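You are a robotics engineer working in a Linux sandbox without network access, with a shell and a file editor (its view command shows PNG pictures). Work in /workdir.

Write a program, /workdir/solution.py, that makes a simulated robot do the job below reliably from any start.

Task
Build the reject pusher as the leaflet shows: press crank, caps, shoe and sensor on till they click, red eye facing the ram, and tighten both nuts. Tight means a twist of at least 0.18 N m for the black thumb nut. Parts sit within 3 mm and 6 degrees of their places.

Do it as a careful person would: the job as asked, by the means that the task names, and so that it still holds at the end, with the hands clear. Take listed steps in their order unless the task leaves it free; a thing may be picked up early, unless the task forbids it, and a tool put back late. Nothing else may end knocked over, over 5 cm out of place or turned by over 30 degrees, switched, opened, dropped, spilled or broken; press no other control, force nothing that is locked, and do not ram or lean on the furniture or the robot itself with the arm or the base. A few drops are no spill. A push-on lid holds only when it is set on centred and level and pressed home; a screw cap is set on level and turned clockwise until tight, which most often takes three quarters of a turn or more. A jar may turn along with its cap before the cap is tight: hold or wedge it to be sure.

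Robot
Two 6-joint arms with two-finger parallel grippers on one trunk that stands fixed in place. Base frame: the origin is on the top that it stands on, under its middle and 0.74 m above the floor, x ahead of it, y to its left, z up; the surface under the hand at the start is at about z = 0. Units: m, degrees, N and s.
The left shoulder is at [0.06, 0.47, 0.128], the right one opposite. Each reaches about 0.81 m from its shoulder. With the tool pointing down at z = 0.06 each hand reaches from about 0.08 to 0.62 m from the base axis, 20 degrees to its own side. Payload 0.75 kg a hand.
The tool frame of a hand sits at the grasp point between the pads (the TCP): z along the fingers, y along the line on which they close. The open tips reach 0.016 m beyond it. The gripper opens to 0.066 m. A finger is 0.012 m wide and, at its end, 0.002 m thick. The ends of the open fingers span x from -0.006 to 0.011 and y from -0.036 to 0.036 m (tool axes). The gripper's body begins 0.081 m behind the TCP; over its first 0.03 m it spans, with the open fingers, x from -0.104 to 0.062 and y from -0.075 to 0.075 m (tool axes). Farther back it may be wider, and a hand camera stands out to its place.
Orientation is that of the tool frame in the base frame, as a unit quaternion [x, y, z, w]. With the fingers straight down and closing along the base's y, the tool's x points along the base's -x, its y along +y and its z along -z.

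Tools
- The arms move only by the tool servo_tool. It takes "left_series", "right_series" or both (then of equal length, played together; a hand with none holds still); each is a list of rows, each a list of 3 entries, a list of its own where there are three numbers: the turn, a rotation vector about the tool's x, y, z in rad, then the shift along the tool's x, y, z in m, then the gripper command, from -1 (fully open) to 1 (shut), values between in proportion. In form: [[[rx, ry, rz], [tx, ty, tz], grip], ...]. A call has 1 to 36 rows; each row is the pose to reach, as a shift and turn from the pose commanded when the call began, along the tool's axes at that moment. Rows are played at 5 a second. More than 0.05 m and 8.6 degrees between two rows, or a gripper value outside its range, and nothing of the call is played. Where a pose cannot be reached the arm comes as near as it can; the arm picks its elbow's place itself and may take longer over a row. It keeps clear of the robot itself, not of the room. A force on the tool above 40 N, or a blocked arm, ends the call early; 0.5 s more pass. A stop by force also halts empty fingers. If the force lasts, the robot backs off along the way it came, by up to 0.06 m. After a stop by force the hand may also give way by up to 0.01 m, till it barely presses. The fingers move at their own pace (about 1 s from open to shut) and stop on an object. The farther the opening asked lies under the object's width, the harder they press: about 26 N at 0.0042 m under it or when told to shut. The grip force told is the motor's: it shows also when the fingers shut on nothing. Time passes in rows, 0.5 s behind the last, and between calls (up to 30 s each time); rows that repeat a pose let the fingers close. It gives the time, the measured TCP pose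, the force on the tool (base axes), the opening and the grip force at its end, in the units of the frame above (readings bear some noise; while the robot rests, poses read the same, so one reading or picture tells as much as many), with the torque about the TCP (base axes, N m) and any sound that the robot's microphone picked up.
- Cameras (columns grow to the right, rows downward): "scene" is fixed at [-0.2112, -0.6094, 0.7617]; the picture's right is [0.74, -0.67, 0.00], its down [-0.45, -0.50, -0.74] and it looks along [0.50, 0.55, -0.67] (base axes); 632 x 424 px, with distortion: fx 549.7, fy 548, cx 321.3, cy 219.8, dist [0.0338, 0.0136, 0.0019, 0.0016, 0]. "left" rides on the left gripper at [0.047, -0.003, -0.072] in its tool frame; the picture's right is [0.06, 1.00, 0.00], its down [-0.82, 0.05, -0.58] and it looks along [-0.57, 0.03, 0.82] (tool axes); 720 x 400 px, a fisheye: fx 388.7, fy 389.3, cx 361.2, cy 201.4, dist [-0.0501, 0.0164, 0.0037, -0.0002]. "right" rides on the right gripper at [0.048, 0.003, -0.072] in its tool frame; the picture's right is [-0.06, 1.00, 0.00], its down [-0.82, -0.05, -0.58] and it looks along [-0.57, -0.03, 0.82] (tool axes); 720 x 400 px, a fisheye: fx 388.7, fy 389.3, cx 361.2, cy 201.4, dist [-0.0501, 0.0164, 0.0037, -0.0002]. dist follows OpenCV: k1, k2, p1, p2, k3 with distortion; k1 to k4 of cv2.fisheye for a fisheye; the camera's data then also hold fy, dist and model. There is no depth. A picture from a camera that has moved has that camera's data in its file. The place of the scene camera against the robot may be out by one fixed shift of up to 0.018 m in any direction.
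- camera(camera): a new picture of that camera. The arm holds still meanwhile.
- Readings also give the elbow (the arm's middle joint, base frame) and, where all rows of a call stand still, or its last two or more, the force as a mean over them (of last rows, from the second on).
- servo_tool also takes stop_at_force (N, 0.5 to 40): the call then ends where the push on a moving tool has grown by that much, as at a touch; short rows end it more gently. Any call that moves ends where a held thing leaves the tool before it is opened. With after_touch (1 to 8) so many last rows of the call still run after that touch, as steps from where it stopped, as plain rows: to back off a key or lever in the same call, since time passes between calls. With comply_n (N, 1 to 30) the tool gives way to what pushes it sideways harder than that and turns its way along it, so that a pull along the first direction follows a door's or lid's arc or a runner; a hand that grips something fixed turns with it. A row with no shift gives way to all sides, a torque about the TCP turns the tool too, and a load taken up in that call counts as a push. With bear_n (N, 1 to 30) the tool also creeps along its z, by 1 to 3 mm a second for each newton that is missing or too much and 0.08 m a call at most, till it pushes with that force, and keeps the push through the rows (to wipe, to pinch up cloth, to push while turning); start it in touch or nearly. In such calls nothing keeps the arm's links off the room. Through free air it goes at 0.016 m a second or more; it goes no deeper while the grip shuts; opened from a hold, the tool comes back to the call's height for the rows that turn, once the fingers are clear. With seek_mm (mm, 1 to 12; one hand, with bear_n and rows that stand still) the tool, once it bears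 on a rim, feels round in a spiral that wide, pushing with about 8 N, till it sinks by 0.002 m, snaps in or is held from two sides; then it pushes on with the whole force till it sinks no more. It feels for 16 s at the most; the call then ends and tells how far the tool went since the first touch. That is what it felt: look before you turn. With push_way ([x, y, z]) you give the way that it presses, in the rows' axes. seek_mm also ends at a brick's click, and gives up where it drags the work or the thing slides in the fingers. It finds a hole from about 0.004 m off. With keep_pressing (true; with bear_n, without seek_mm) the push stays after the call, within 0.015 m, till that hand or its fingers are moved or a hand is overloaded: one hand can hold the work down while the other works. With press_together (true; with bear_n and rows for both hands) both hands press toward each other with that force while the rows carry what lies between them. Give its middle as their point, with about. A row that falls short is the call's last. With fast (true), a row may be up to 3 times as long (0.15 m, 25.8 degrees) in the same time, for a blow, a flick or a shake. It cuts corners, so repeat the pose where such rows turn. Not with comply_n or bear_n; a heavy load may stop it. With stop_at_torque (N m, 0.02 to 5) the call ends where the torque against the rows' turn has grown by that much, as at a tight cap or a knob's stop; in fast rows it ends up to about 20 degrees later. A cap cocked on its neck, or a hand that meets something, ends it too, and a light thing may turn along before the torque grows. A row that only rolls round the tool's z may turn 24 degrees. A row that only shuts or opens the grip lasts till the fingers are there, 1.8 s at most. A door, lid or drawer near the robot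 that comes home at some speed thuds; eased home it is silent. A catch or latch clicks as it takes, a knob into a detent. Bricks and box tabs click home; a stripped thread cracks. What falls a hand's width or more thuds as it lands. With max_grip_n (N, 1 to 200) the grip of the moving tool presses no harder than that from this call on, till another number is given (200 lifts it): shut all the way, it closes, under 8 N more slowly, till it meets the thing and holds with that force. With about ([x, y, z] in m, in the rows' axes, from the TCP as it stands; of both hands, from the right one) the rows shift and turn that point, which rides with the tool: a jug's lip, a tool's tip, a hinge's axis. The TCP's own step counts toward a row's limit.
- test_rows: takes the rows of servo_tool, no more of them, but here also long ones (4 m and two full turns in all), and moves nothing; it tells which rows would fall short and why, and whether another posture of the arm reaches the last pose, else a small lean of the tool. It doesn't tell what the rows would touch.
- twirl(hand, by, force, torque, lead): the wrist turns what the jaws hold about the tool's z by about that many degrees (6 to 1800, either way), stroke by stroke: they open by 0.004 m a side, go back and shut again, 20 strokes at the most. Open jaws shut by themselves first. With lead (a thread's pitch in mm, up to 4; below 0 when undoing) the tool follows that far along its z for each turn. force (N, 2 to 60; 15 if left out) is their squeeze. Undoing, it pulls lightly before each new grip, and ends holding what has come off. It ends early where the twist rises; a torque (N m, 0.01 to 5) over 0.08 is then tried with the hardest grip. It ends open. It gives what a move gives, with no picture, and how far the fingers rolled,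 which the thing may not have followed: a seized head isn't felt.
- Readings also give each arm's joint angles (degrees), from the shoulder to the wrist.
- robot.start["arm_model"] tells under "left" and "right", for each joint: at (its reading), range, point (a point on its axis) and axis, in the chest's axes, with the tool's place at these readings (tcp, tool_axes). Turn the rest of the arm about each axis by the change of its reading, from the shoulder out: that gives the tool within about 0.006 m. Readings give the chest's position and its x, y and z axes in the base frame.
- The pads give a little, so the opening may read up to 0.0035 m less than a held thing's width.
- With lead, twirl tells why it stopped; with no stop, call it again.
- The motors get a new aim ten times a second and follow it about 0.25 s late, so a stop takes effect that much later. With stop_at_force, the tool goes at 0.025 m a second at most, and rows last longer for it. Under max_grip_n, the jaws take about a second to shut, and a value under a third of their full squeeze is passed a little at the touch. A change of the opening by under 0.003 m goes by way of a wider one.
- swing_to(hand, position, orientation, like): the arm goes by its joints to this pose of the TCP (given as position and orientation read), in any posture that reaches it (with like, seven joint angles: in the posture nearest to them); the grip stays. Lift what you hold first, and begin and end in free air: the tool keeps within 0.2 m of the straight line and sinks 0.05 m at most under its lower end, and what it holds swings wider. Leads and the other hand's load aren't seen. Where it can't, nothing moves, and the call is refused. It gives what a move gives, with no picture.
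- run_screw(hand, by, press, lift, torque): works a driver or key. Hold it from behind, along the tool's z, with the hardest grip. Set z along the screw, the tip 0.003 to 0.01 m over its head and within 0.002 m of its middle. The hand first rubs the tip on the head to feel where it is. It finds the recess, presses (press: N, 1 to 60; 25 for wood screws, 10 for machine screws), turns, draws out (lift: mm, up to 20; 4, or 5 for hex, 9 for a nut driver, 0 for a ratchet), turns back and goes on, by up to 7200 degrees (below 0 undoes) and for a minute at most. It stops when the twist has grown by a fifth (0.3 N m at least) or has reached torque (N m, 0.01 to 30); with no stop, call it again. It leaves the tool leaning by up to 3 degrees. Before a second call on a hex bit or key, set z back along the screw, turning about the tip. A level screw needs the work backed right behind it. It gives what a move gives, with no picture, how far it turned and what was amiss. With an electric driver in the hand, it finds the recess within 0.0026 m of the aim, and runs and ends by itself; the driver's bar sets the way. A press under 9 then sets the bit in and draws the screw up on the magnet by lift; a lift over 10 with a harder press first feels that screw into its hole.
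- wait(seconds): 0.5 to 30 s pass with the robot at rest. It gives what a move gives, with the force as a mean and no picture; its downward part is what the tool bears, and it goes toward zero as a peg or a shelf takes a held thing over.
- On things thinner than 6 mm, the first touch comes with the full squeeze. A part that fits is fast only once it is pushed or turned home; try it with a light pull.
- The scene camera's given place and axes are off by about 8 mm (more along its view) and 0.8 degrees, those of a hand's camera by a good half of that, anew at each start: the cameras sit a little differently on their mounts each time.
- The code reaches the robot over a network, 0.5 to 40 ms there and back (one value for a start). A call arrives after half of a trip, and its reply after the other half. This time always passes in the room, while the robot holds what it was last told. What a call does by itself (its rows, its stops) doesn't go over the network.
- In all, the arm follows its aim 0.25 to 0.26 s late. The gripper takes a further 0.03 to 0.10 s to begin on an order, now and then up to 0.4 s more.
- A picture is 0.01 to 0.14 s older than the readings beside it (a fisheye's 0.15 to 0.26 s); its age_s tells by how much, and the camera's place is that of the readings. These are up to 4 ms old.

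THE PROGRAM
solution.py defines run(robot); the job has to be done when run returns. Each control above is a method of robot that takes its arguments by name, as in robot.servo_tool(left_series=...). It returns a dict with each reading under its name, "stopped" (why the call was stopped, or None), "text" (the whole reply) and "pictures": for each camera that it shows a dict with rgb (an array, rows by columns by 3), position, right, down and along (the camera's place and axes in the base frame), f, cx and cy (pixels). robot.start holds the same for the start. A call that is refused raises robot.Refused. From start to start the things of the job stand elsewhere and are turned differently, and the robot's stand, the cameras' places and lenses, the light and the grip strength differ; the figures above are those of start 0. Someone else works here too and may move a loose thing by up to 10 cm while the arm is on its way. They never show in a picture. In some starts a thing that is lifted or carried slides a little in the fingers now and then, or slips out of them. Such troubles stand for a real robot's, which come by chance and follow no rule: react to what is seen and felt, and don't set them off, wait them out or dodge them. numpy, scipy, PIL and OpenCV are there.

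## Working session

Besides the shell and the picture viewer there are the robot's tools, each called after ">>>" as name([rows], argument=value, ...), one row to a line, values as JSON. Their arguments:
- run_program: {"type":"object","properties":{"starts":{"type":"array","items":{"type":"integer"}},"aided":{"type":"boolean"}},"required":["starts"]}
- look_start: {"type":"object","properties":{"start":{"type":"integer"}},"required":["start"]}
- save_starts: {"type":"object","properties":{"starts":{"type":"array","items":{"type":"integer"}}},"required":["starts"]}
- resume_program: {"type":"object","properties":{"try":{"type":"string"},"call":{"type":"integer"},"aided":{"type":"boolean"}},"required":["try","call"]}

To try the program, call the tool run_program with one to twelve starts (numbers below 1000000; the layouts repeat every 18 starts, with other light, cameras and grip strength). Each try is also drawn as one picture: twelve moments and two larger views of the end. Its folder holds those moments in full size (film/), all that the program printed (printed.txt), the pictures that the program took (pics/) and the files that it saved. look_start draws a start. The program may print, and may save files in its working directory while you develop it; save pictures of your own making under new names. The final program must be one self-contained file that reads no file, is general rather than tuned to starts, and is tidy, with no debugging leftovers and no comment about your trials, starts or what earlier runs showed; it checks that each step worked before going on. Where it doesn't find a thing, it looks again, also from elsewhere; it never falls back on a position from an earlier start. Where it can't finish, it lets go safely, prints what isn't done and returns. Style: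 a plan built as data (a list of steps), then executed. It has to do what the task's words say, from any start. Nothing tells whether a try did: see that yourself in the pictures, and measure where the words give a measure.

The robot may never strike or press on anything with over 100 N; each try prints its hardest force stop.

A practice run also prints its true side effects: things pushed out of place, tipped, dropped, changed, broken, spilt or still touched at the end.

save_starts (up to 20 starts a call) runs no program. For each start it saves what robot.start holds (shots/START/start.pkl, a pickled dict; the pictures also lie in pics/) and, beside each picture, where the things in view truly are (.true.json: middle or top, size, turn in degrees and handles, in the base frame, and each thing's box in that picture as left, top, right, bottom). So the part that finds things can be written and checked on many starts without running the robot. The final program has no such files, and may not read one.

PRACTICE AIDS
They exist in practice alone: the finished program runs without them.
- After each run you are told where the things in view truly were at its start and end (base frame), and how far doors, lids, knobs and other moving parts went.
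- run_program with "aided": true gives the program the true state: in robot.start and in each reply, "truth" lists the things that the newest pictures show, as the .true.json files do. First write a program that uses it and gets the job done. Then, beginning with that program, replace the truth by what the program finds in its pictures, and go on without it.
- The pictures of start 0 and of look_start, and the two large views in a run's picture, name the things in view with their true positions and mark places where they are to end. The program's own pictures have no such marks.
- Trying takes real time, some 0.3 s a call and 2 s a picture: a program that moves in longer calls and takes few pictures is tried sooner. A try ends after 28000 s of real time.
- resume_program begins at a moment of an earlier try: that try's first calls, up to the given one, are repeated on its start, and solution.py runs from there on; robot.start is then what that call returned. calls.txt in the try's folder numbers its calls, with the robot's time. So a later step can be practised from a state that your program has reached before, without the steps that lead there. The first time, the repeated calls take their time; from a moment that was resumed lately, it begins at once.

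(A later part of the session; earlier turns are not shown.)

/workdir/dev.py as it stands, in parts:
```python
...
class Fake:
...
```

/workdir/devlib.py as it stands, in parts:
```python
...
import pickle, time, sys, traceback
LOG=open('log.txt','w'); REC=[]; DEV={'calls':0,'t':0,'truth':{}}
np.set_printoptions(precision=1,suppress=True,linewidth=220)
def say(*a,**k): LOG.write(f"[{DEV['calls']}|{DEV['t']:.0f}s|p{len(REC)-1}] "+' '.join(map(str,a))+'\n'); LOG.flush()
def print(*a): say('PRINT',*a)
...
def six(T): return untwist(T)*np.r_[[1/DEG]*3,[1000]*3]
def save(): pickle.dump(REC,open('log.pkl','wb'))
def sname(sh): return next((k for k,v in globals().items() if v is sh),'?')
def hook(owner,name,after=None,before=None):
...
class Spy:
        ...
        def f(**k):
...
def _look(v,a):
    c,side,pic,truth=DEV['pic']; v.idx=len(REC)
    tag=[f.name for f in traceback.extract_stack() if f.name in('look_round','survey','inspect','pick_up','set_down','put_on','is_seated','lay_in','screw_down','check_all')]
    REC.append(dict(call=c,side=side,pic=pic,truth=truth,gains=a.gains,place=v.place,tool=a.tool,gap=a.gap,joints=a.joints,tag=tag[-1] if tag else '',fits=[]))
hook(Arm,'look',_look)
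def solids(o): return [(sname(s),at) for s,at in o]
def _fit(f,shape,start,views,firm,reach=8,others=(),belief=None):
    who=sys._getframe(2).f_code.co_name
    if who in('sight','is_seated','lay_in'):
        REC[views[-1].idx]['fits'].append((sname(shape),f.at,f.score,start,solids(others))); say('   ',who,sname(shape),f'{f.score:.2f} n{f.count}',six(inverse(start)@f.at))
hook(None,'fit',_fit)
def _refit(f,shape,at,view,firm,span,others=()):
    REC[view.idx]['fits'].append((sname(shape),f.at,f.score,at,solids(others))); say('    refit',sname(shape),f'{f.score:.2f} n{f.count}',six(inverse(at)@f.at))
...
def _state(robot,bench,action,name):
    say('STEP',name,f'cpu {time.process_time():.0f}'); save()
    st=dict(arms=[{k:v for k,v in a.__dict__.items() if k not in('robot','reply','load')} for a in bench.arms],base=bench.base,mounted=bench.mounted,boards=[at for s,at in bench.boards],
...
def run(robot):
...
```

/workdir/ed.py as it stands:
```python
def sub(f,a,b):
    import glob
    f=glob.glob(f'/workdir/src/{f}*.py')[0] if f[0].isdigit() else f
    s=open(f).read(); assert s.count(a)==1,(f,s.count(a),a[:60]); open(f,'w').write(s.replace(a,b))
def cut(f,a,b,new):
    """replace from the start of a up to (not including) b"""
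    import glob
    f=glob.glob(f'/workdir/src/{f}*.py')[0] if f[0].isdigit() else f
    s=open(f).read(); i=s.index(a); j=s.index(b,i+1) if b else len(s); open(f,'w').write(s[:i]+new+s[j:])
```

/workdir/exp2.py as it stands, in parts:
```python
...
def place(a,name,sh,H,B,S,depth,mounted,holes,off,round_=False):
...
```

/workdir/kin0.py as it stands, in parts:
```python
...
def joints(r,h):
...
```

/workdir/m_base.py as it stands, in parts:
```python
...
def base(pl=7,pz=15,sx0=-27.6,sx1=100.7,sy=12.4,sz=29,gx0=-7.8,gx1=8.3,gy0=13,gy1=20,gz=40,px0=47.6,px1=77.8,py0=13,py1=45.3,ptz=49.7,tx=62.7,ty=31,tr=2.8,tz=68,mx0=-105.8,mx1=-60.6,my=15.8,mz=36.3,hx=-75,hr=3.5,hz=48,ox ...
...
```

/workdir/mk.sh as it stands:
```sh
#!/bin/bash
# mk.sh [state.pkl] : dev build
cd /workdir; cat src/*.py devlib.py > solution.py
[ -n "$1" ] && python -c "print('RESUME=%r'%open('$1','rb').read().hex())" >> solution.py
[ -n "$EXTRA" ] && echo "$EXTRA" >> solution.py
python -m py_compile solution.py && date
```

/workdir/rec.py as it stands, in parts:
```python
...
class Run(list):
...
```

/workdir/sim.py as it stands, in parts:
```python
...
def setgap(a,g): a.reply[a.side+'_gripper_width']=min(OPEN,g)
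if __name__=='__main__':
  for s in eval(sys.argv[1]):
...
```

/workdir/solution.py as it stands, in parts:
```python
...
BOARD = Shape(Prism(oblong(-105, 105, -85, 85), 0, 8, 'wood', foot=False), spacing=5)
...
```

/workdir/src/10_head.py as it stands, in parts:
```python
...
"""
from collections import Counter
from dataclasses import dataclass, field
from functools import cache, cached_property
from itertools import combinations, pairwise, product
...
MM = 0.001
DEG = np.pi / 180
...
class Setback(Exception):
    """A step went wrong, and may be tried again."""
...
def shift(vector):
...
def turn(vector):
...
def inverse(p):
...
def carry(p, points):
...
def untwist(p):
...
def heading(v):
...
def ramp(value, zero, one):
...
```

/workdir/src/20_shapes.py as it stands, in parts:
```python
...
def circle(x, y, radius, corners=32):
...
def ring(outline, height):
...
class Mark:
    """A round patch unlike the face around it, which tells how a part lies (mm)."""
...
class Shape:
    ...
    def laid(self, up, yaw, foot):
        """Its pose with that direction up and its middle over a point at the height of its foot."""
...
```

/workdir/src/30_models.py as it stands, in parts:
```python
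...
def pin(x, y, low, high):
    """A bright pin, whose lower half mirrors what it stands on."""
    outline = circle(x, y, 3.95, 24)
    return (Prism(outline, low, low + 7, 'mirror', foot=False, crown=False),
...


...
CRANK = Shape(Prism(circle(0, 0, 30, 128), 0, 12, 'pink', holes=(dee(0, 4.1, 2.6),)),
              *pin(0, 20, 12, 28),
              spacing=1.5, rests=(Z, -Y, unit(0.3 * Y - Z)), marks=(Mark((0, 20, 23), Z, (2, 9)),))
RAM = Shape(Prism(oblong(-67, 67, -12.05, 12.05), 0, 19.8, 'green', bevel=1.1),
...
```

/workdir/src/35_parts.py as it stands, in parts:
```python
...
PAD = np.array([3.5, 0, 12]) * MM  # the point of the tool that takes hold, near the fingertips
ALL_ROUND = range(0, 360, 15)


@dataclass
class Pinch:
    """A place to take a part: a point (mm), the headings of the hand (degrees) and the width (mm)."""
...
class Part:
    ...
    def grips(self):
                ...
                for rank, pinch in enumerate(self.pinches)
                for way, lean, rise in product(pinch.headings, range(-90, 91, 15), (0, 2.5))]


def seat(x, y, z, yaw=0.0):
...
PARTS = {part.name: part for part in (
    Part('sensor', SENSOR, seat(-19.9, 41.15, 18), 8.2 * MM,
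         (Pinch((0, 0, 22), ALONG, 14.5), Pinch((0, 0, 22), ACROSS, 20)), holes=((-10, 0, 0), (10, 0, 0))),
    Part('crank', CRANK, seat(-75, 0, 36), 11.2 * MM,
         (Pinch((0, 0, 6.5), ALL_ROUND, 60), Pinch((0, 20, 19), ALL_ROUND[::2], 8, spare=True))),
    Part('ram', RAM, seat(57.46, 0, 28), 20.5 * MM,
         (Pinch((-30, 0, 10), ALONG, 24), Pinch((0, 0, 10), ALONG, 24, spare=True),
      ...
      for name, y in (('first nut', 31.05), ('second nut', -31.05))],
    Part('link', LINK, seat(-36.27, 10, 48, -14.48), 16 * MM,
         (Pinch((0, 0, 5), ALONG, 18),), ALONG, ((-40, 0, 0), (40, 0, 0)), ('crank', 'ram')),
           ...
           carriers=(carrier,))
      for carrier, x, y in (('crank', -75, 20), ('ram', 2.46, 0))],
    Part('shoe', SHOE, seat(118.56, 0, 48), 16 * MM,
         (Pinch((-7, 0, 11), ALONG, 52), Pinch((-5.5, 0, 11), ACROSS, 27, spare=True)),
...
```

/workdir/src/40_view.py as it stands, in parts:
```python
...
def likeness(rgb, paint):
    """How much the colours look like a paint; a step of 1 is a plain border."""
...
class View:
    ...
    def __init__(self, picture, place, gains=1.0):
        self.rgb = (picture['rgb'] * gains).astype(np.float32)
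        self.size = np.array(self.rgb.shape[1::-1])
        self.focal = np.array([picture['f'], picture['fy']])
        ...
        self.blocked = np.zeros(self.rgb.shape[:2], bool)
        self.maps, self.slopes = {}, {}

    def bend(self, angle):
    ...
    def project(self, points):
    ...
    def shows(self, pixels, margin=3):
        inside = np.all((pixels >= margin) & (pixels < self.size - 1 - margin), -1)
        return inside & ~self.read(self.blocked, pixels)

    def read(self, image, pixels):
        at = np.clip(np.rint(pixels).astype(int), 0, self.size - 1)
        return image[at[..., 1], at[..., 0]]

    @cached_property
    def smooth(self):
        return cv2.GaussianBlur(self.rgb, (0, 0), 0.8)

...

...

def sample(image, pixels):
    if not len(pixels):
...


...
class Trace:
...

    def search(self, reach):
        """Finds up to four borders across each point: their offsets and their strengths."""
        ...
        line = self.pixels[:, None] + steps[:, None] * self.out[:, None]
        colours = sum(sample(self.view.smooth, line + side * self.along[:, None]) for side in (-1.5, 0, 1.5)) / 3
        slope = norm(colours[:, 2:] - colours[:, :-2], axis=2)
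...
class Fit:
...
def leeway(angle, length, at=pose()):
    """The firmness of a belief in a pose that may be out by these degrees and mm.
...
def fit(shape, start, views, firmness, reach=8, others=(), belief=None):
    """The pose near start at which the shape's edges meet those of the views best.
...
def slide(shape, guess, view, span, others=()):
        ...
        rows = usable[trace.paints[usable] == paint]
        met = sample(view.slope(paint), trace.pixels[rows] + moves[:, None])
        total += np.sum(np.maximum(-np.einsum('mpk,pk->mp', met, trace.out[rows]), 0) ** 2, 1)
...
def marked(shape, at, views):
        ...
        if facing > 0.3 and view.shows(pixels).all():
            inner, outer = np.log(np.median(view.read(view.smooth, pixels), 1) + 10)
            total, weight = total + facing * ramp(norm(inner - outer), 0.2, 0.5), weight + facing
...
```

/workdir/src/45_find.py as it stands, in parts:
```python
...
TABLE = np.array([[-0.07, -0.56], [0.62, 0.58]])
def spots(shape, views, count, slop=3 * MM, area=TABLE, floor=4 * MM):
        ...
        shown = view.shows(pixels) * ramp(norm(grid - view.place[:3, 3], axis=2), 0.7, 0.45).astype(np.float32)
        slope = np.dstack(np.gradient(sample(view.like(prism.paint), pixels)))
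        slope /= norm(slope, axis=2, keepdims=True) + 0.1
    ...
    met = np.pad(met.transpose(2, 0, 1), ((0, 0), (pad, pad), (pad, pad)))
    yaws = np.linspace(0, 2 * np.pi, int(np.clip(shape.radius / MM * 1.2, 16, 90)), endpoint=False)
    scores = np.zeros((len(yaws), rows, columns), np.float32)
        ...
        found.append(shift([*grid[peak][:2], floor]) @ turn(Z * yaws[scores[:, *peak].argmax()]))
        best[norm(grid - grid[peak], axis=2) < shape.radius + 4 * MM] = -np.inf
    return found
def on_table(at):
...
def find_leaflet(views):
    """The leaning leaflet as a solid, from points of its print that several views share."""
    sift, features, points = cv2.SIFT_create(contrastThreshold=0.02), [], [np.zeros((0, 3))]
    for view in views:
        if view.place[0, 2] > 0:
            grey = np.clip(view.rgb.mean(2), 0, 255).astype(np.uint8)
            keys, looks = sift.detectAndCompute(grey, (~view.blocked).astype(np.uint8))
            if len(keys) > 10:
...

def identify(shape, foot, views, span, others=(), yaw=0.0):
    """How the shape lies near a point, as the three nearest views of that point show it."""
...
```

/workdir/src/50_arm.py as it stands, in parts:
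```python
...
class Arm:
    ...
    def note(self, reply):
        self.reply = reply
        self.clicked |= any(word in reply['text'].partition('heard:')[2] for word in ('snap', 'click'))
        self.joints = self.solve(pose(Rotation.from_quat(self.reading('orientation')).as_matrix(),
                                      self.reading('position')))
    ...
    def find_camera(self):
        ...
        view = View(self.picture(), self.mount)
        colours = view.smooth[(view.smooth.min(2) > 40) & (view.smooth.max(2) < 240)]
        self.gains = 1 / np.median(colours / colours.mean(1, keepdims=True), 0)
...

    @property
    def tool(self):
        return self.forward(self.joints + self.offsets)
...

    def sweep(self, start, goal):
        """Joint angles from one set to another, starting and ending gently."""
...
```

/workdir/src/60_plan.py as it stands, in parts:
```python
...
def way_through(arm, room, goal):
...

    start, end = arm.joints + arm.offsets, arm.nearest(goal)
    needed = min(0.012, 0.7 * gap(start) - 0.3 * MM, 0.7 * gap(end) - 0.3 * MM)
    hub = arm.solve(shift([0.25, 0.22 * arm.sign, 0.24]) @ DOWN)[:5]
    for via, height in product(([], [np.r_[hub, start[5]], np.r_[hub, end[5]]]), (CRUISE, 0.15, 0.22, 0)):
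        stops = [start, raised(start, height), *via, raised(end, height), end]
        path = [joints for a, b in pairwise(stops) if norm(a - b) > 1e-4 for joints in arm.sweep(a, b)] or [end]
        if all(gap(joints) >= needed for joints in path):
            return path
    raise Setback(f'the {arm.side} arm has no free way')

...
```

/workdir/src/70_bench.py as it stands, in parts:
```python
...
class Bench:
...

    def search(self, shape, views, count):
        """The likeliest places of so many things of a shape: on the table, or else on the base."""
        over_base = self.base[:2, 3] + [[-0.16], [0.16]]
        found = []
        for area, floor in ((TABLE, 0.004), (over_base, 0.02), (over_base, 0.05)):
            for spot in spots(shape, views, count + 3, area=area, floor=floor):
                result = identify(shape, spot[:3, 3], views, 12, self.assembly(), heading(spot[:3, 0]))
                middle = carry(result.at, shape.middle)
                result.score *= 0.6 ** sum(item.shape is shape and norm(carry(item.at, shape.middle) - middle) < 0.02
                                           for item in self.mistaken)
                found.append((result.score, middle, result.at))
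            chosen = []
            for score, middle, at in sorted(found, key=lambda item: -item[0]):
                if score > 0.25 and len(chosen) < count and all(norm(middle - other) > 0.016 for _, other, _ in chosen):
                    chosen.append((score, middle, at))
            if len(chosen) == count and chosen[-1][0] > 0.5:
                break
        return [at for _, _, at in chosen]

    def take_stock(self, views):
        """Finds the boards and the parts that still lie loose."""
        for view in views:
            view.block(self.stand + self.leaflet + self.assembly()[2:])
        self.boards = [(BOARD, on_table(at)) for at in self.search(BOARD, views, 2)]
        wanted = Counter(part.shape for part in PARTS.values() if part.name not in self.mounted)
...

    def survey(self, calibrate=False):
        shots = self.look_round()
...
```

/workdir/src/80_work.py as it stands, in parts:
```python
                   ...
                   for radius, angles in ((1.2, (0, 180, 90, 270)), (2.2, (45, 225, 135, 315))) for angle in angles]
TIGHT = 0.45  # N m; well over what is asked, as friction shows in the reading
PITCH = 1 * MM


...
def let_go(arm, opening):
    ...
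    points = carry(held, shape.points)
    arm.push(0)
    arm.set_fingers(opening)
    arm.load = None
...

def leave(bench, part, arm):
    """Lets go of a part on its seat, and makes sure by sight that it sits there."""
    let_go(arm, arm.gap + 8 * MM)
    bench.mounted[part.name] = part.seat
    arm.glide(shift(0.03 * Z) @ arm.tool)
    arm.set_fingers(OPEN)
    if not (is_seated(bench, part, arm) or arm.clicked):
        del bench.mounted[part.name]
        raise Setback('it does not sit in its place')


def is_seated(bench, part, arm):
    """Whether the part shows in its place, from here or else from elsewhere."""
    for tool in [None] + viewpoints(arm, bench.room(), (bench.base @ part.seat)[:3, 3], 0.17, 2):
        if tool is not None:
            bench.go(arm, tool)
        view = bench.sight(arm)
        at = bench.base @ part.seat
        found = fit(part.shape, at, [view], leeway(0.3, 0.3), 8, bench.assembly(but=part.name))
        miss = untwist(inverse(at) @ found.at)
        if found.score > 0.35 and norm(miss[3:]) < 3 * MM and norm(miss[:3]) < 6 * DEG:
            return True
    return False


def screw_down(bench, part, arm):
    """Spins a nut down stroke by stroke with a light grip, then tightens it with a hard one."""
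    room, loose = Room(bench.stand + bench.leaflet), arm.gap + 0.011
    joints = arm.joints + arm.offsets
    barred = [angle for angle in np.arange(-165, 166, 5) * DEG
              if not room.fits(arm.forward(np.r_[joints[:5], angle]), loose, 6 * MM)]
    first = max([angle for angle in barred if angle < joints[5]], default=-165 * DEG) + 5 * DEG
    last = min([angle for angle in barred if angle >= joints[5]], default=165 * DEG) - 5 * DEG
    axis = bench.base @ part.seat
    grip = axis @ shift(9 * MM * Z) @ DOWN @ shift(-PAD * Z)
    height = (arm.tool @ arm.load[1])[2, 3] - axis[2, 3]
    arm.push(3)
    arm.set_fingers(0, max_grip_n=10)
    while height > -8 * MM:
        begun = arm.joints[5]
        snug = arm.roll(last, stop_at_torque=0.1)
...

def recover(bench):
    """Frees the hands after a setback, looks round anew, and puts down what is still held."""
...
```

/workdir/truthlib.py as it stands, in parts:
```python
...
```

```bash
cd /workdir && python - <<'EOF'
from ed import *
sub('30',"*pin(0, 20, 12, 28)","*pin(0, 18, 12, 28)")
sub('30',"Mark((0, 20, 23)","Mark((0, 18, 23)")
sub('30',"circle(x, y, 3.95, 24)","circle(x, y, 3.8, 24)")
sub('35',"Pinch((0, 20, 19)","Pinch((0, 18, 19)")
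sub('35',"seat(57.46, 0, 28)","seat(57.95, 0, 28)")
sub('35',"seat(-36.27, 10, 48, -14.48)","seat(-36.03, 9, 48, -13)")
sub('35',"(('crank', -75, 20), ('ram', 2.46, 0))","(('crank', -75, 18), ('ram', 2.95, 0))")
sub('35',"seat(118.56, 0, 48)","seat(119.05, 0, 48)")
sub('50',"""        self.clicked |= any(word in reply['text'].partition('heard:')[2] for word in ('snap', 'click'))
""","""        for sound in re.findall('snap|click|pop', reply['text'].partition('heard:')[2]):
            self.clicked = sound != 'pop'
""")
sub('10',"from collections","import re\nfrom collections")
sub('80',"""    arm.push(0)
    arm.set_fingers(opening)""","""    arm.set_fingers(opening)""")
sub('devlib.py',"def save(): pickle.dump(REC,open('log.pkl','wb'))","MOT=[]\ndef save(): pickle.dump(REC,open('log.pkl','wb')); pickle.dump(MOT,open('mot.pkl','wb'))")
sub('devlib.py',"def solids(o):","""def _pre(a,path,free=True,rest=2): DEV['aim']=(np.array(path[-1])-a.offsets,free,len(path))
hook(Arm,'follow',None,_pre)
def _play0(a,commands,**k): DEV['before']=(a.joints,a.command,DEV['t'])
def _play(r,a,commands,**k):
    MOT.append(dict(call=DEV['calls'],side=a.side,q0=DEV['before'][0],c0=DEV['before'][1],dt=DEV['t']-DEV['before'][2],cmds=np.array(commands),q=a.joints,aim=DEV.pop('aim',None),slack=a.slack.copy(),sag=a.sag.copy(),F=a.reading('wrist_force'),T=a.reading('torque'),load=a.load and sname(a.load[0]),who=[f.name for f in traceback.extract_stack() if f.name!='g'][-5:-1]))
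hook(Arm,'play',_play,_play0)
def solids(o):""")
EOF
cat > t.py <<'EOF'
import sim
from sim import *
import dev
_wt=dev.way_through
def wt(arm,room,goal):
    try: return _wt(arm,room,goal)
    except Setback:
        s=arm.joints; e=arm.nearest(goal); print(arm.side,'start',s/DEG,six(arm.forward(s))[3:],'end',e/DEG,six(goal)[3:],'solve',arm.solve(goal)/DEG,bool(arm.load))
        for q in (s,e):
            for h in (0,.01,.02,.04,.08):
                t=arm.forward(arm.nearest(shift(Z*h)@arm.forward(q))); print('   ',h,np.array([room.gap(*x) for x in hand(t,arm.gap)])*1000,end='')
            print()
        raise
dev.way_through=wt
sys.argv=['',"[4,5,6,13,15]"]
exec(open('sim.py').read().split("if __name__=='__main__':")[1].replace('\n  ','\n'))
EOF
OMP_NUM_THREADS=1 python t.py
```

```text
right start [ 62.68  15.9   86.2    0.    77.9  -38.32] [258.62 -85.46 137.6 ] end [  -0.13   27.45   81.53   14.54   97.37 -151.65] [ 448.36 -421.19   96.21] solve [  -0.13   27.45   81.53   14.54   97.37 -151.65] False
    0 [20. 20. 20.]    0.01 [20. 20. 20.]    0.02 [20. 20. 20.]    0.04 [20. 20. 20.]    0.08 [20. 20. 20.]
    0 [20. 20. 20.]    0.01 [20. 20. 20.]    0.02 [20. 20. 20.]    0.04 [20. 20. 20.]    0.08 [20. 20. 20.]
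right start [68.95 25.77 71.72  0.   82.52 -2.05] [232.93 -20.63 133.5 ] end [ 113.75   19.89   97.06  -14.3    85.67 -155.23] [ -36.55 -128.46   75.05] solve [ 113.75   19.89   97.06  -14.3    85.67 -155.23] False
    0 [20. 20. 20.]    0.01 [20. 20. 20.]    0.02 [20. 20. 20.]    0.04 [20. 20. 20.]    0.08 [20. 20. 20.]
    0 [20. 20. 20.]    0.01 [20. 20. 20.]    0.02 [20. 20. 20.]    0.04 [20. 20. 20.]    0.08 [20. 20. 20.]
4: | sensor L | crank L | ram L | bridge R | nut R | nut ERR the right arm has no free way | link L | cap R | cap R | shoe ERR the right arm has no free way 13s 203.6
right start [  18.42   27.14   75.14   14.87   81.1  -104.33] [ 492.39 -272.65  111.11] end [ 29.84  27.53  84.1   -0.    68.37 161.84] [ 468.  -236.    56.2] solve [ 29.84  27.53  84.1   -0.    68.37 161.84] False
    0 [20. 20. 20.]    0.01 [20. 20. 20.]    0.02 [20. 20. 20.]    0.04 [20. 20. 20.]    0.08 [20. 20. 20.]
    0 [16.88 12.64 10.75]    0.01 [18.68 15.3   9.78]    0.02 [20.   15.06  6.68]    0.04 [20.   20.    8.97]    0.08 [20.   20.   18.73]
5: | sensor L | crank L15 | ram L | bridge R | nut R ERR the right arm has no free way | nut R | link L | cap NONE(15) | cap R | shoe R 21s 188.4
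left start [-15.5   18.17 116.61 -56.25  58.08 123.41] [380.52 234.85  41.96] end [-10.81  38.34  78.42 -27.91  99.17 -36.23] [429.49 305.48  50.01] solve [-10.81  38.34  78.42 -27.91  99.17 -36.23] True
    0 [17.73 17.85  9.94]    0.01 [20.   20.   11.59]    0.02 [20.  20.  13.8]    0.04 [20.   20.   17.02]    0.08 [20. 20. 20.]
    0 [20.   20.   10.56]    0.01 [20.   20.   10.56]    0.02 [20.   20.   10.56]    0.04 [20.   20.   10.03]    0.08 [20.   20.   10.08]
6: | sensor L45w20>[0.42 0.3 ] ERR the left arm has no free way | crank L | ram L | bridge R | nut R | nut R | link L | cap R30 | cap R15 | shoe R 9s 208.8
right start [22.78 22.91 96.33 15.8  65.87 66.64] [ 427.08 -262.04   41.69] end [ 63.69  48.78  37.46   9.92  82.49 138.37] [296.68  85.73 107.69] solve [ 63.69  48.78  37.46   9.92  82.49 138.37] True
    0 [20.   20.   14.19]    0.01 [20.   20.   14.19]    0.02 [20.   20.   14.19]    0.04 [20.   20.   14.19]    0.08 [20.   20.   14.15]
    0 [20. 20. 20.]    0.01 [20. 20. 20.]    0.02 [20. 20. 20.]    0.04 [20. 20. 20.]    0.08 [20. 20. 20.]
13: | sensor R | crank L | ram L15 | bridge R | nut R | nut R15w26>[ 0.38 -0.42] R | link L | cap R15 ERR the right arm has no free way | cap R | shoe R 10s 270.2
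right start [113.16  21.8  106.68 -25.09  90.17 -27.99] [  24.38 -171.4    56.52] end [  81.5    13.81   96.6     5.48   83.62 -159.78] [  94.85 -108.68  107.59] solve [  81.5    13.81   96.6     5.48   83.62 -159.78] False
    0 [20.  20.  19.6]    0.01 [20.   20.   19.65]    0.02 [20. 20. 20.]    0.04 [20. 20. 20.]    0.08 [20. 20. 20.]
    0 [20. 20. 20.]    0.01 [20. 20. 20.]    0.02 [20. 20. 20.]    0.04 [20. 20. 20.]    0.08 [20. 20. 20.]
15: | sensor L | crank L | ram R45w8>[ 0.08 -0.14] ERR the right arm has no free way | bridge R | nut R | nut R | link L | cap R | cap R | shoe R15 9s 244.2
```

```bash
cd /workdir && python - <<'EOF'
from ed import *
cut('60',"    start, end = arm.joints + arm.offsets","    raise Setback(f'the {arm.side} arm has no","""    start, end = arm.joints + arm.offsets, arm.nearest(goal)
    most = 0.7 * min(gap(start), gap(end)) - 0.3 * MM
    first, last = [np.r_[joints[0], arm.solve(arm.home)[1:5], joints[5]] for joints in (start, end)]
    for needed, via, height in product((0.012, 0.004), ([], [first], [last], [first, last]), (CRUISE, 0.16, 0)):
        stops = [start, raised(start, height), *via, raised(end, height), end]
        path = arm.sweep(stops)
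        if all(gap(joints) >= min(needed, most) for joints in path):
            return path
""")
cut('50',"    def sweep(","    @property\n    def carried",'''    def sweep(self, stops):
        """Joint angles from each set to the next, starting and ending gently."""
        path = []
        for start, goal in pairwise(stops):
            change = untwist(inverse(self.forward(start)) @ self.forward(goal))
            rows = max(norm(change[3:]) / 0.04, norm(change[:3]) / (8 * DEG), np.abs(goal - start).max() / (12 * DEG))
            path += [start + (goal - start) * share for share in eased(int(1.5 * rows + 0.99))]
        return path or stops[-1:]

''')
sub('35',"range(-90, 91, 15), (0, 2.5))","LEANS, (0, 2.5))")
sub('35',"ALL_ROUND = range(0, 360, 15)\n","ALL_ROUND = range(0, 360, 15)\nLEANS = [0] + [side * lean for lean in (15, 30, 37, 45, 53, 60, 75, 90) for side in (-1, 1)]\n")
EOF
export OMP_NUM_THREADS=1; python sim.py "[1,3,4,5,6]" > v/o1.txt & python sim.py "[9,13,14,15,16]"; wait; cat v/o1.txt
```

```text
9: | sensor L30 | crank L | ram L15 | bridge R15 | nut Rw26>[0.08 0.08] L | nut R15w26>[0.08 0.08] L | link L | cap NONE(11) | cap R | shoe R15 17s 287.4
13: | sensor R | crank L | ram L15 | bridge R | nut R | nut R15w26>[ 0.38 -0.42] R | link L | cap R15 | cap R | shoe R 11s 270.0
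14: | sensor L | crank L | ram Lw24>[ 0.14 -0.06] L | bridge R | nut R | nut R | link L | cap R | cap R | shoe R 13s 260.0
15: | sensor L | crank L | ram R45w8>[ 0.08 -0.14] ERR the right arm has no free way | bridge R | nut R | nut R | link L | cap R | cap R | shoe R15 10s 234.2
16: | sensor L15 | crank L15w60>[ 0.28 -0.06] R | ram L | bridge R | nut L | nut R15w26>[0.28 0.06] L | link L | cap R | cap R | shoe R15 18s 280.6
1: | sensor L | crank L | ram L | bridge L | nut R | nut R53w26>[ 0.38 -0.46] R | link L | cap R | cap R | shoe R30 14s 254.6
3: | sensor L | crank L15 | ram L | bridge R | nut R37w26>[ 0.34 -0.14] R | nut R | link L | cap R15 | cap R15 | shoe R 12s 240.4
4: | sensor L | crank L | ram L | bridge R | nut R | nut R | link L | cap R | cap R | shoe R 11s 247.2
5: | sensor L | crank L15 | ram L | bridge R | nut R | nut R | link L | cap R53w18>[0.1  0.02] L | cap R | shoe R 9s 261.2
6: | sensor L45w20>[0.42 0.3 ] L | crank L | ram L | bridge R | nut R | nut R | link L | cap R30 | cap R15 | shoe R 10s 253.0
```

```bash
cd /workdir && python - <<'EOF'
from ed import *
cut('80',"def leave(","def recover(",'''def leave(bench, part, arm):
    """Lets go of a part on its seat, and makes sure by sight that it sits there."""
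    let_go(arm, arm.gap + 8 * MM)
    bench.mounted[part.name] = shift(bench.drift(part)) @ part.seat
    arm.glide(shift(0.03 * Z) @ arm.tool)
    arm.set_fingers(OPEN)
    if not abs(height_over_seat(bench, part, arm)) < 2 * MM:
        raise Setback('it does not sit in its place')


def height_over_seat(bench, part, arm):
    """How far the part shows above its seat, from here or else from elsewhere; NaN if it is not there."""
    for tool in [None] + viewpoints(arm, bench.room(), (bench.base @ part.seat)[:3, 3], 0.17, 2):
        if tool is not None:
            bench.go(arm, tool)
        view = bench.sight(arm)
        at = bench.base @ bench.mounted[part.name]
        found = max((fit(part.shape, at @ shift(Z * height), [view], leeway(0.2, [0.1, 0.1, 3]), 8,
                         bench.assembly(but=part.name)) for height in np.arange(0, part.entry, 3 * MM)),
                    key=lambda result: result.score)
        miss = untwist(inverse(at) @ found.at)
        if found.score > 0.4 and norm(miss[3:5]) < 3 * MM and norm(miss[:2]) < 6 * DEG:
            return miss[5]
    return np.nan


def screw_down(bench, part, arm):
    """Spins a nut down stroke by stroke with a light grip, then tightens it with a hard one."""
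    room, loose = Room(bench.stand + bench.leaflet), 0.036
    joints = arm.joints + arm.offsets
    barred = [angle for angle in np.arange(-165, 166, 5) * DEG
              if not room.fits(arm.forward(np.r_[joints[:5], angle]), loose, 6 * MM)]
    first = max([angle for angle in barred if angle < joints[5]], default=-165 * DEG) + 5 * DEG
    last = min([angle for angle in barred if angle >= joints[5]], default=165 * DEG) - 5 * DEG

    def take_hold(force, aside):
        arm.set_fingers(loose)
        arm.roll(first)
        grip = arm.solve(bench.base @ part.seat @ shift(18.5 * MM * Z) @ DOWN)
        arm.settle(arm.forward(np.r_[grip[:5], first]) @ shift(-aside * X), 1 * MM, 1.5 * MM, tries=4)
        friction = abs(arm.reading('torque')[2])
        arm.set_fingers(0, max_grip_n=force)
        if arm.gap < 0.02:
            raise Setback('it fell off its stud')
        return min(friction, 0.1)

    arm.push(3)
    arm.set_fingers(0, max_grip_n=10)
    for _ in range(16):
        if arm.roll(last, stop_at_torque=0.1):
            friction = take_hold(200, 2 * MM)
            for _ in range(12):
                arm.roll(arm.command[5] + arm.offsets[5] + 5 * DEG)
                if arm.reading('torque')[2] > TIGHT + friction:
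                    return
                if arm.gap < 0.022:
                    break
        take_hold(10, 0)
    raise Setback('it did not get tight')


''')
sub('80',"""TIGHT = 0.45  # N m; well over what is asked, as friction shows in the reading
PITCH = 1 * MM
""","TIGHT = 0.36  # N m; twice what is asked, as the reading is rough\n")
sub('devlib.py',"""    if who in('sight','is_seated','lay_in'):""","""    if who=='<genexpr>' and sys._getframe(3).f_code.co_name=='height_over_seat':
        if f.score>DEV.get('best',(0,0,-1))[2]: DEV['best']=(sname(shape),f.at,f.score,start,solids(others))
    if who in('sight','lay_in'):""")
sub('devlib.py',"def _refit(","""def _hos(r,b,part,a):
    f=DEV.pop('best'); REC[-1]['fits'].append(f); say('  SEAT',part.name,f'{r*1000:.1f} score {f[2]:.2f}',six(inverse(b.base@part.seat)@f[1]),'clicked',a.clicked)
hook(None,'height_over_seat',_hos)
def _refit(""")
sub('devlib.py',"'is_seated','lay_in','screw","'leave','lay_in','screw")
EOF
cat >> devlib.py <<'EOF'
def go_on():
    """dev: one try a step; after a failure free the hands and go on"""
    global attempt,TRIES
    TRIES=1; inner=attempt
    def attempt(robot,bench,action,name):
        if not inner(robot,bench,action,name):
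            if name=='survey': return False
            for a in bench.arms:
                if a.load and name not in bench.mounted:
                    a.glide(shift(.05*Z)@a.tool); bench.go(a,shift([.3,.5*a.sign,.07])@DOWN)
                a.load=None; a.set_fingers(a.gap+.008,max_grip_n=200)
                if a.tool[2,3]<.15: a.glide(shift(.04*Z)@a.tool)
                a.set_fingers(OPEN)
        return True
EOF
EXTRA="go_on()" ./mk.sh
```

```text
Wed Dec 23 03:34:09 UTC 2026
```

>>> run_program(starts=[0,1,3,5,6,9,10,12,15,16], aided=true)

```text
start 0: the simulator could not run this start; take another

start 1: the program did not end by itself; ended at 85 s after 53 calls; force stops 0; side effects: none; picture: runs/018_start1/film.png
truly, at the start (base frame, m): pusher base with its motor middle [0.226, -0.003, 0.034], turned -87.0 degrees; green ram middle [0.118, 0.27, 0.023], turned 128.0 degrees; purple link middle [0.277, 0.243, 0.019], turned -98.0 degrees; white bridge middle [0.352, 0.022, 0.005], turned 143.0 degrees; pink crank disc middle [0.364, 0.269, 0.014], turned -120.0 degrees; yellow pin cap middle [0.175, -0.19, 0.015], turned 40.0 degrees; yellow pin cap middle [0.267, -0.414, 0.007], turned 20.0 degrees; black thumb nut middle [0.317, -0.414, 0.012], turned 5.0 degrees; black thumb nut middle [0.371, -0.215, 0.008], turned 83.0 degrees; pink pusher shoe middle [0.188, -0.367, 0.018], turned 134.0 degrees; blue sensor middle [0.229, 0.341, 0.024], turned -61.0 degrees; left parts board of the reject pusher middle [0.243, 0.295, 0.008], turned -98.0 degrees; leaflet middle [0.539, -0.084, 0.133], turned -97.0 degrees; right parts board of the reject pusher middle [0.252, -0.29, 0.004], turned -94.0 degrees
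truly, at the end (base frame, m): pusher base with its motor middle [0.226, -0.003, 0.034], turned -87.0 degrees; green ram middle [0.118, 0.27, 0.023], turned 128.0 degrees; purple link middle [0.277, 0.243, 0.019], turned -98.0 degrees; white bridge middle [0.352, 0.022, 0.005], turned 143.0 degrees; pink crank disc middle [0.364, 0.269, 0.014], turned -120.0 degrees; yellow pin cap middle [0.175, -0.19, 0.015], turned 40.0 degrees; yellow pin cap middle [0.267, -0.414, 0.007], turned 20.0 degrees; black thumb nut middle [0.317, -0.414, 0.012], turned 5.0 degrees; black thumb nut middle [0.371, -0.215, 0.008], turned 83.0 degrees; pink pusher shoe middle [0.188, -0.367, 0.018], turned 134.0 degrees; blue sensor middle [0.229, 0.341, 0.024], turned -61.0 degrees; left parts board of the reject pusher middle [0.243, 0.295, 0.008], turned -98.0 degrees; right parts board of the reject pusher middle [0.252, -0.29, 0.004], turned -94.0 degrees; leaflet middle [0.539, -0.084, 0.133], turned -97.0 degrees

start 3: the simulator could not run this start; take another

start 5: the simulator could not run this start; take another

start 6: the simulator could not run this start; take another

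start 9: the simulator could not run this start; take another

start 10: the simulator could not run this start; take another

start 12: the program did not end by itself; ended at 144 s after 70 calls; force stops 0; side effects: none; picture: runs/018_start12/film.png
truly, at the start (base frame, m): pusher base with its motor middle [0.224, 0.031, 0.034], turned 28.0 degrees; green ram middle [0.326, 0.489, 0.018], turned 5.0 degrees; purple link middle [0.303, 0.266, 0.019], turned -90.0 degrees; white bridge middle [0.17, -0.375, 0.005], turned -88.0 degrees; pink crank disc middle [0.172, 0.311, 0.021], turned 83.0 degrees; yellow pin cap middle [0.174, -0.119, 0.007], turned 68.0 degrees; yellow pin cap middle [0.192, -0.316, 0.015], turned -55.0 degrees; black thumb nut middle [0.242, -0.236, 0.016], turned -63.0 degrees; black thumb nut middle [0.134, -0.285, 0.008], turned 79.0 degrees; pink pusher shoe middle [0.345, -0.181, 0.018], turned 172.0 degrees; blue sensor middle [0.393, 0.367, 0.016], turned 88.0 degrees; right parts board of the reject pusher middle [0.263, -0.246, 0.004], turned -90.0 degrees; leaflet middle [0.547, 0.104, 0.133], turned -105.0 degrees; left parts board of the reject pusher middle [0.263, 0.314, 0.008], turned -90.0 degrees
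truly, at the end (base frame, m): pusher base with its motor middle [0.224, 0.031, 0.034], turned 28.0 degrees; green ram middle [0.326, 0.489, 0.018], turned 5.0 degrees; purple link middle [0.303, 0.266, 0.019], turned -90.0 degrees; white bridge middle [0.17, -0.375, 0.005], turned -88.0 degrees; pink crank disc middle [0.172, 0.311, 0.021], turned 83.0 degrees; yellow pin cap middle [0.174, -0.119, 0.007], turned 68.0 degrees; yellow pin cap middle [0.192, -0.316, 0.015], turned -55.0 degrees; black thumb nut middle [0.242, -0.236, 0.016], turned -63.0 degrees; black thumb nut middle [0.134, -0.285, 0.008], turned 79.0 degrees; pink pusher shoe middle [0.345, -0.181, 0.018], turned 172.0 degrees; blue sensor middle [0.393, 0.367, 0.016], turned 88.0 degrees; right parts board of the reject pusher middle [0.263, -0.246, 0.004], turned -90.0 degrees; leaflet middle [0.547, 0.104, 0.133], turned -105.0 degrees; left parts board of the reject pusher middle [0.263, 0.314, 0.008], turned -90.0 degrees

start 15: the simulator could not run this start; take another

start 16: the simulator could not run this start; take another
```

```bash
cd /workdir; for d in runs/018*; do echo $d; grep -E "PRINT|CRASH|Error|END|pop|leant|thud" $d/log.txt | cut -c1-150; done
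```

```text
runs/018_start0
runs/018_start1
runs/018_start10
runs/018_start12
runs/018_start15
runs/018_start16
runs/018_start3
runs/018_start5
runs/018_start6
runs/018_start9
```

```bash
cd /workdir && free -m; cat /sys/fs/cgroup/memory.max /sys/fs/cgroup/memory.peak /sys/fs/cgroup/memory.events 2>/dev/null; nproc; ps aux --sort=-rss | head -8 | cut -c1-200; for d in runs/018_start{0,1,12}; do ls $d | tr '\n' ' '; cat $d/printed.txt | tail -5; tail -2 $d/log.txt | cut -c1-200; done; dmesg 2>/dev/null | tail -5; df -h /workdir /tmp | tail -2
```

```text
               total        used        free      shared  buff/cache   available
Mem:            3984         329        3703          13         152        3655
Swap:              0           0           0
2
USER       PID %CPU %MEM    VSZ   RSS TTY      STAT START   TIME COMMAND
root         1  0.6  0.3  66956 14560 ?        S<Ll 01:42   1:00 /process_api --firecracker-init --addr 0.0.0.0:2024 --max-ws-buffer-size 32768 --block-local-connections --log-vsock-port 5002 --contro
agent    23216  0.0  0.1   7112  4232 ?        R    04:21   0:00 ps aux --sort=-rss
agent      445  0.0  0.0   5972  3504 ?        Ss   01:42   0:00 bash /dev/fd/3
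agent    23218  0.0  0.0   7696  3320 ?        S    04:21   0:00 cut -c1-200
agent    23217  0.0  0.0   7696  3252 ?        S    04:21   0:00 head -8
agent    23210  0.0  0.0   5972  3240 ?        S    04:21   0:00 bash /dev/fd/3
log.pkl log.txt mot.pkl pics printed.txt solution.py state_0.pkl [53|85s|p23] cal [ 0.1  0.5 -1.1  0.5  1.5  5.9] [-0.4 -0.5  0.6  0.4  0.4 -1. ] [-88.1 268.1  31.7]
[71|182s|p31] cal [-0.1 -0.1 -0.3  0.6  1.2  5.4] [-0.3  0.  -0.1  0.5  0.7 -1.2] [-87.8 267.1  34. ]
calls.txt film film.png log.pkl log.txt mot.pkl pics printed.txt solution.py state_0.pkl [0|0s|p-1] STEP survey cpu 1
[53|85s|p23] cal [-0.2 -0.3  0.1  0.3 -0.4  2.1] [-0.5 -0.4  0.1  1.5 -1.6 -1.3] [-86.1 229.5  -1.3]
calls.txt film film.png log.pkl log.txt mot.pkl pics printed.txt solution.py state_0.pkl [0|0s|p-1] STEP survey cpu 1
[53|85s|p23] cal [-0.   0.6 -0.9  1.  -0.8  0.9] [-1.1  0.3 -0.6  1.1 -0.3 -0.4] [ 28.1 231.1  30.4]
/dev/vda        252G  2.7G   79G   4% /
/dev/vda        252G  2.7G   79G   4% /
```

```bash
cd /workdir && cat > t.py <<'EOF'
from rec import *
import resource,cProfile,pstats
rss=lambda: resource.getrusage(0).ru_maxrss/1e3
print('rss',rss())
R=Run('017_start10'); b=Bench(Fake(pickle.load(open('shots/10/start.pkl','rb'))))
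st=pickle.load(open(sorted(glob.glob(R.dir+'/state_7*.pkl'))[0],'rb'))
for a,d in zip(b.arms,st['arms']): a.mount=d['mount']
shots=[]
for i in range(32):
    a=b.arms[R[i]['side']=='right']; R[i]['tool']=a.forward(R[i]['joints']); R[i]['place']=R[i]['tool']@a.mount; shots.append((a,R[i]['joints'],R.view(i)))
b.look_round=lambda: shots[:24]
def la(arm,*k):
    S=[s for s in shots[24:] if s[0] is arm]
    for a,j,v in S: v.place=a.forward(j+a.offsets)@a.mount
    return S
b.look_at=la
print('rss',rss(),time.process_time())
cProfile.run('b.survey(True)','/tmp/prof'); pstats.Stats('/tmp/prof').sort_stats('cumtime').print_stats(22)
print('rss',rss(),time.process_time()); print([(carry(i.at,i.shape.middle)*1000).round() for i in b.loose])
EOF
OMP_NUM_THREADS=1 python t.py | cut -c1-150 | grep -v '^$'
```

```text
rss 96.988
rss 237.796 2.236082837
Wed Dec 23 04:23:00 2026    /tmp/prof
         18168081 function calls (18118457 primitive calls) in 87.068 seconds
   Ordered by: cumulative time
   List reduced from 436 to 22 due to restriction <22>
   ncalls  tottime  percall  cumtime  percall filename:lineno(function)
        1    0.000    0.000   87.077   87.077 {built-in method builtins.exec}
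        1    0.000    0.000   87.077   87.077 <string>:1(<module>)
        1    0.000    0.000   87.077   87.077 /workdir/src/70_bench.py:114(survey)
        1    0.001    0.001   67.614   67.614 /workdir/src/70_bench.py:105(take_stock)
        9    0.005    0.001   66.407    7.379 /workdir/src/70_bench.py:86(search)
       43    0.040    0.001   55.480    1.290 /workdir/src/45_find.py:128(identify)
    12879    5.839    0.000   42.253    0.003 /workdir/src/40_view.py:225(slide)
     4068    0.334    0.000   34.071    0.008 /workdir/src/45_find.py:109(triangulate)
    16023    3.897    0.000   25.654    0.002 /workdir/src/40_view.py:109(__init__)
      455    0.673    0.001   19.292    0.042 /workdir/src/40_view.py:198(fit)
 6772/607    0.008    0.000   18.627    0.031 {built-in method builtins.max}
179641/136279    0.168    0.000   15.408    0.000 {built-in method builtins.sorted}
       45    0.005    0.000   15.030    0.334 /workdir/src/45_find.py:51(sight_base)
       45    0.000    0.000   14.990    0.333 /workdir/src/40_view.py:246(hunt)
      320    0.006    0.000   12.835    0.040 /workdir/src/45_find.py:147(<genexpr>)
    46037    5.841    0.000   12.264    0.000 /workdir/src/20_shapes.py:105(hides)
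       11    3.358    0.305   11.432    1.039 /workdir/src/45_find.py:6(spots)
        2    0.002    0.001   10.308    5.154 /workdir/src/70_bench.py:60(calibrate)
      720    0.007    0.000    9.199    0.013 /workdir/src/40_view.py:248(<genexpr>)
   450953    6.976    0.000    6.976    0.000 {method 'reduce' of 'numpy.ufunc' objects}
        1    0.001    0.001    6.724    6.724 /workdir/src/45_find.py:57(find_base)
     4388    0.039    0.000    6.524    0.001 /workdir/src/45_find.py:135(rated)
rss 1080.508 90.919962676
[array([ 86., 243.,  17.]), array([439., 372.,  14.]), array([231., 323.,  27.]), array([281.,  15.,  19.]), array([ 222., -329.,   14.]), array([ 313
```

```bash
cd /workdir && python - <<'EOF'
from ed import *
sub('40',"""        self.rgb = (picture['rgb'] * gains).astype(np.float32)
""","""        self.rgb = cv2.GaussianBlur(picture['rgb'], (0, 0), 0.8)
        self.gains = np.float32(gains)
""")
sub('40',"        self.maps, self.slopes = {}, {}\n","")
cut('40',"    @cached_property\n    def smooth","def sample(",'''    def colours(self, pixels):
        return sample(self.rgb, pixels) * self.gains


@lru_cache(maxsize=8)
def slopes(view, paint):
    """The way in which the likeness to a paint rises at each pixel; plain borders all count alike."""
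    like = cv2.GaussianBlur(likeness(view.rgb * view.gains, paint), (0, 0), 1.0)
    slope = np.dstack(np.gradient(like)[::-1])
    slope *= ~view.blocked[..., None] / (norm(slope, axis=2, keepdims=True) + 0.12)
    return np.pad(cv2.GaussianBlur(slope, (0, 0), 1.2)[1:-1, 1:-1], ((1, 1), (1, 1), (0, 0)))


''')
sub('10',"import cache, cached_property","import cache, cached_property, lru_cache")
sub('40',"sample(self.view.smooth, line + side * self.along[:, None])","self.view.colours(line + side * self.along[:, None])")
sub('40',"view.slope(paint)","slopes(view, paint)")
sub('40',"view.read(view.smooth, pixels)","view.colours(pixels)")
cut('40',"        return inside & ~self.read","    def colours","""        at = np.clip(np.rint(pixels).astype(int), 0, self.size - 1)
        return inside & ~self.blocked[at[..., 1], at[..., 0]]

""")
sub('45',"sample(view.like(prism.paint), pixels)","likeness(view.colours(pixels), prism.paint)")
cut('45',"    yaws = np.linspace(0, 2 * np.pi, int(","        best[norm(grid","""    best, yaws, found = np.full(seen.shape, -np.inf), np.zeros(seen.shape), []
    for yaw in np.linspace(0, 2 * np.pi, int(np.clip(shape.radius / MM * 1.2, 16, 90)), endpoint=False):
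        cells = np.rint(carry(turn(Z * yaw), shape.points[rim])[:, :2] / cell).astype(int) + pad
        facings = (carry(turn(Z * yaw), shape.first[rim])[:, :2] @ ways.T).argmax(1)
        score = sum(met[way, row:row + rows, column:column + columns] for (row, column), way in zip(cells, facings))
        best, yaws = np.maximum(best, score), np.where(score > best, yaw, yaws)
    for _ in range(count):
        peak = np.unravel_index(best.argmax(), best.shape)
        found.append(shift([*grid[peak][:2], floor]) @ turn(Z * yaws[peak]))
""")
sub('45',"""            grey = np.clip(view.rgb.mean(2), 0, 255).astype(np.uint8)
            keys, looks = sift.detectAndCompute(grey, (~view.blocked).astype(np.uint8))""","""            keys, looks = sift.detectAndCompute(view.rgb, (~view.blocked).astype(np.uint8))""")
sub('45',"cv2.SIFT_create(contrastThreshold=0.02)","cv2.SIFT_create(contrastThreshold=0.015, sigma=1.2)")
sub('50',"view.smooth[(view.smooth.min(2) > 40) & (view.smooth.max(2) < 240)]","view.rgb[(view.rgb.min(2) > 40) & (view.rgb.max(2) < 240)]")
cut('45',"def identify(",None,'''def identify(shape, foot, views, span, others=(), yaw=0.0, rests=None):
    """How the shape lies near a point, as the three nearest views of that point show it."""
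    views = [view for view in views if view.shows(view.project(foot + ring(circle(0, 0, 0.004, 4), 0.006))).all()]
    views = sorted(views, key=lambda view: -norm(view.place[:3, 3] - foot))[-3:]
    others = [(other, at) for other, at in others if other.gap(carry(inverse(at), [foot])) < shape.radius + 0.07]
    if not views:
        return Fit(shift(foot))

    def rated(result):
        upright = ramp(result.at[2, 2], 0.8, 0.95)
        sunk = ramp(carry(result.at, shape.points)[:, 2].min(), -6 * MM, -14 * MM)
        core = carry(result.at, 0.6 * shape.points[::20] + 0.4 * shape.middle)
        inside = ramp(sum(np.mean(other.gap(carry(inverse(at), core)) < 0) for other, at in others), 0.05, 0.4)
        result.score *= ((0.7 + 0.6 * marked(shape, result.at, views)) * (0.9 + 0.1 * upright)
                         * (1 - 0.5 * max(sunk, inside)))
        return result

    found = []
    for up in rests or shape.rests:
        tries = [triangulate(shape, shape.laid(up, yaw + angle, foot), views, span, others)
                 for angle in np.arange(0, 360, 15 if shape.radius < 0.045 else 10) * DEG]
        found += sorted((rated(Fit(at, score)) for score, at in tries), key=lambda result: -result.score)[:3]
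    found = sorted(found, key=lambda result: -result.score)[:8]
    best = max((rated(fit(shape, guess.at, views, leeway(8, 8), 8, others)) for guess in found),
               key=lambda result: result.score)
    flat = level(best.at, carry(best.at, shape.middle))
    flat = rated(fit(shape, flat, views, leeway([0.02, 0.02, 8], 8, flat), 6, others))
    return flat if flat.score > best.score - 0.02 else best
''')
cut('70',"    def search(","    def take_stock",'''    def search(self, shape, views, count):
        """The likeliest poses of so many things of a shape: on the table, or else on the base."""
        over_base = self.base[:2, 3] + [[-0.16], [0.16]]
        found, chosen = [], []
        for area, floor in ((TABLE, 0.004), (over_base, 0.02), (over_base, 0.05)):
            for rests, spot in product(([Z], shape.rests), spots(shape, views, count + 3, area=area, floor=floor)):
                result = identify(shape, spot[:3, 3], views, 12, self.things(), heading(spot[:3, 0]), rests)
                middle = carry(result.at, shape.middle)
                result.score *= 0.6 ** sum(item.shape is shape and norm(carry(item.at, shape.middle) - middle) < 0.02
                                           for item in self.mistaken)
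                found.append((result.score, middle, result.at))
                chosen = []
                for score, middle, at in sorted(found, key=lambda item: -item[0]):
                    if score > 0.25 and all(norm(middle - other) > 1.3 * shape.radius for _, other, _ in chosen):
                        chosen.append((score, middle, at))
                weakest = chosen[count - 1][0] if len(chosen) >= count else 0
                if weakest > 0.62:
                    break
            if weakest > 0.5:
                break
        return [at for _, _, at in chosen[:count]]

''')
cut('70',"        self.boards = [(BOARD, on_table","    def survey",'''        self.loose = []
        self.boards = [(BOARD, on_table(at)) for at in self.search(BOARD, views, 2)]
        wanted = Counter(part.shape for part in PARTS.values() if part.name not in self.mounted)
        wanted -= Counter(arm.load[0] for arm in self.arms if arm.load)
        for shape, count in wanted.items():
            self.loose += [Loose(shape, at) for at in self.search(shape, views, count)]

''')
sub('devlib.py',"LOG=open(","cv2.setNumThreads(1); import resource\nLOG=open(")
sub('devlib.py',"say('STEP',name,f'cpu {time.process_time():.0f}')","say('STEP',name,f'cpu {time.process_time():.0f} rss {resource.getrusage(0).ru_maxrss>>10}',time.strftime('%H:%M:%S'))")
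EOF
sed -i 's/print_stats(22)/print_stats(16)/; s/round() for i in b.loose\])/round().astype(int).tolist() for i in b.loose]); print(six(b.leaflet[0][1]),b.leaflet[0][0].most)/' t.py; OMP_NUM_THREADS=1 python t.py | cut -c1-190 | grep -v '^$'
```

```text
rss 96.748
rss 160.072 1.976713953
Wed Dec 23 04:24:22 2026    /tmp/prof
         10256313 function calls (10222721 primitive calls) in 52.876 seconds
   Ordered by: cumulative time
   List reduced from 437 to 16 due to restriction <16>
   ncalls  tottime  percall  cumtime  percall filename:lineno(function)
        1    0.000    0.000   52.880   52.880 {built-in method builtins.exec}
        1    0.000    0.000   52.880   52.880 <string>:1(<module>)
        1    0.000    0.000   52.880   52.880 /workdir/src/70_bench.py:119(survey)
        1    0.001    0.001   32.978   32.978 /workdir/src/70_bench.py:108(take_stock)
        9    0.012    0.001   31.723    3.525 /workdir/src/70_bench.py:86(search)
       35    0.016    0.000   22.376    0.639 /workdir/src/45_find.py:126(identify)
     5499    3.287    0.001   21.847    0.004 /workdir/src/40_view.py:217(slide)
       45    0.005    0.000   16.192    0.360 /workdir/src/45_find.py:50(sight_base)
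       45    0.000    0.000   16.151    0.359 /workdir/src/40_view.py:238(hunt)
94770/65556    0.074    0.000   13.728    0.000 {built-in method builtins.sorted}
      311    0.414    0.001   11.984    0.039 /workdir/src/40_view.py:190(fit)
     1608    0.111    0.000   11.954    0.007 /workdir/src/45_find.py:107(triangulate)
6466/2185    0.006    0.000   11.448    0.005 {built-in method builtins.max}
        2    0.002    0.001   11.349    5.675 /workdir/src/70_bench.py:60(calibrate)
     7383    1.685    0.000   11.149    0.002 /workdir/src/40_view.py:101(__init__)
      720    0.007    0.000   10.231    0.014 /workdir/src/40_view.py:240(<genexpr>)
rss 240.512 55.95984845
[[86, 243, 17], [439, 372, 14], [231, 323, 27], [281, 15, 19], [222, -329, 14], [313, -333, 15], [306, 266, 17], [102, -297, 4], [367, -188, 6], [139, -142, 9]]
[  0.     0.    -7.   435.65  71.71   0.  ] [0.19 0.22 0.27]
```

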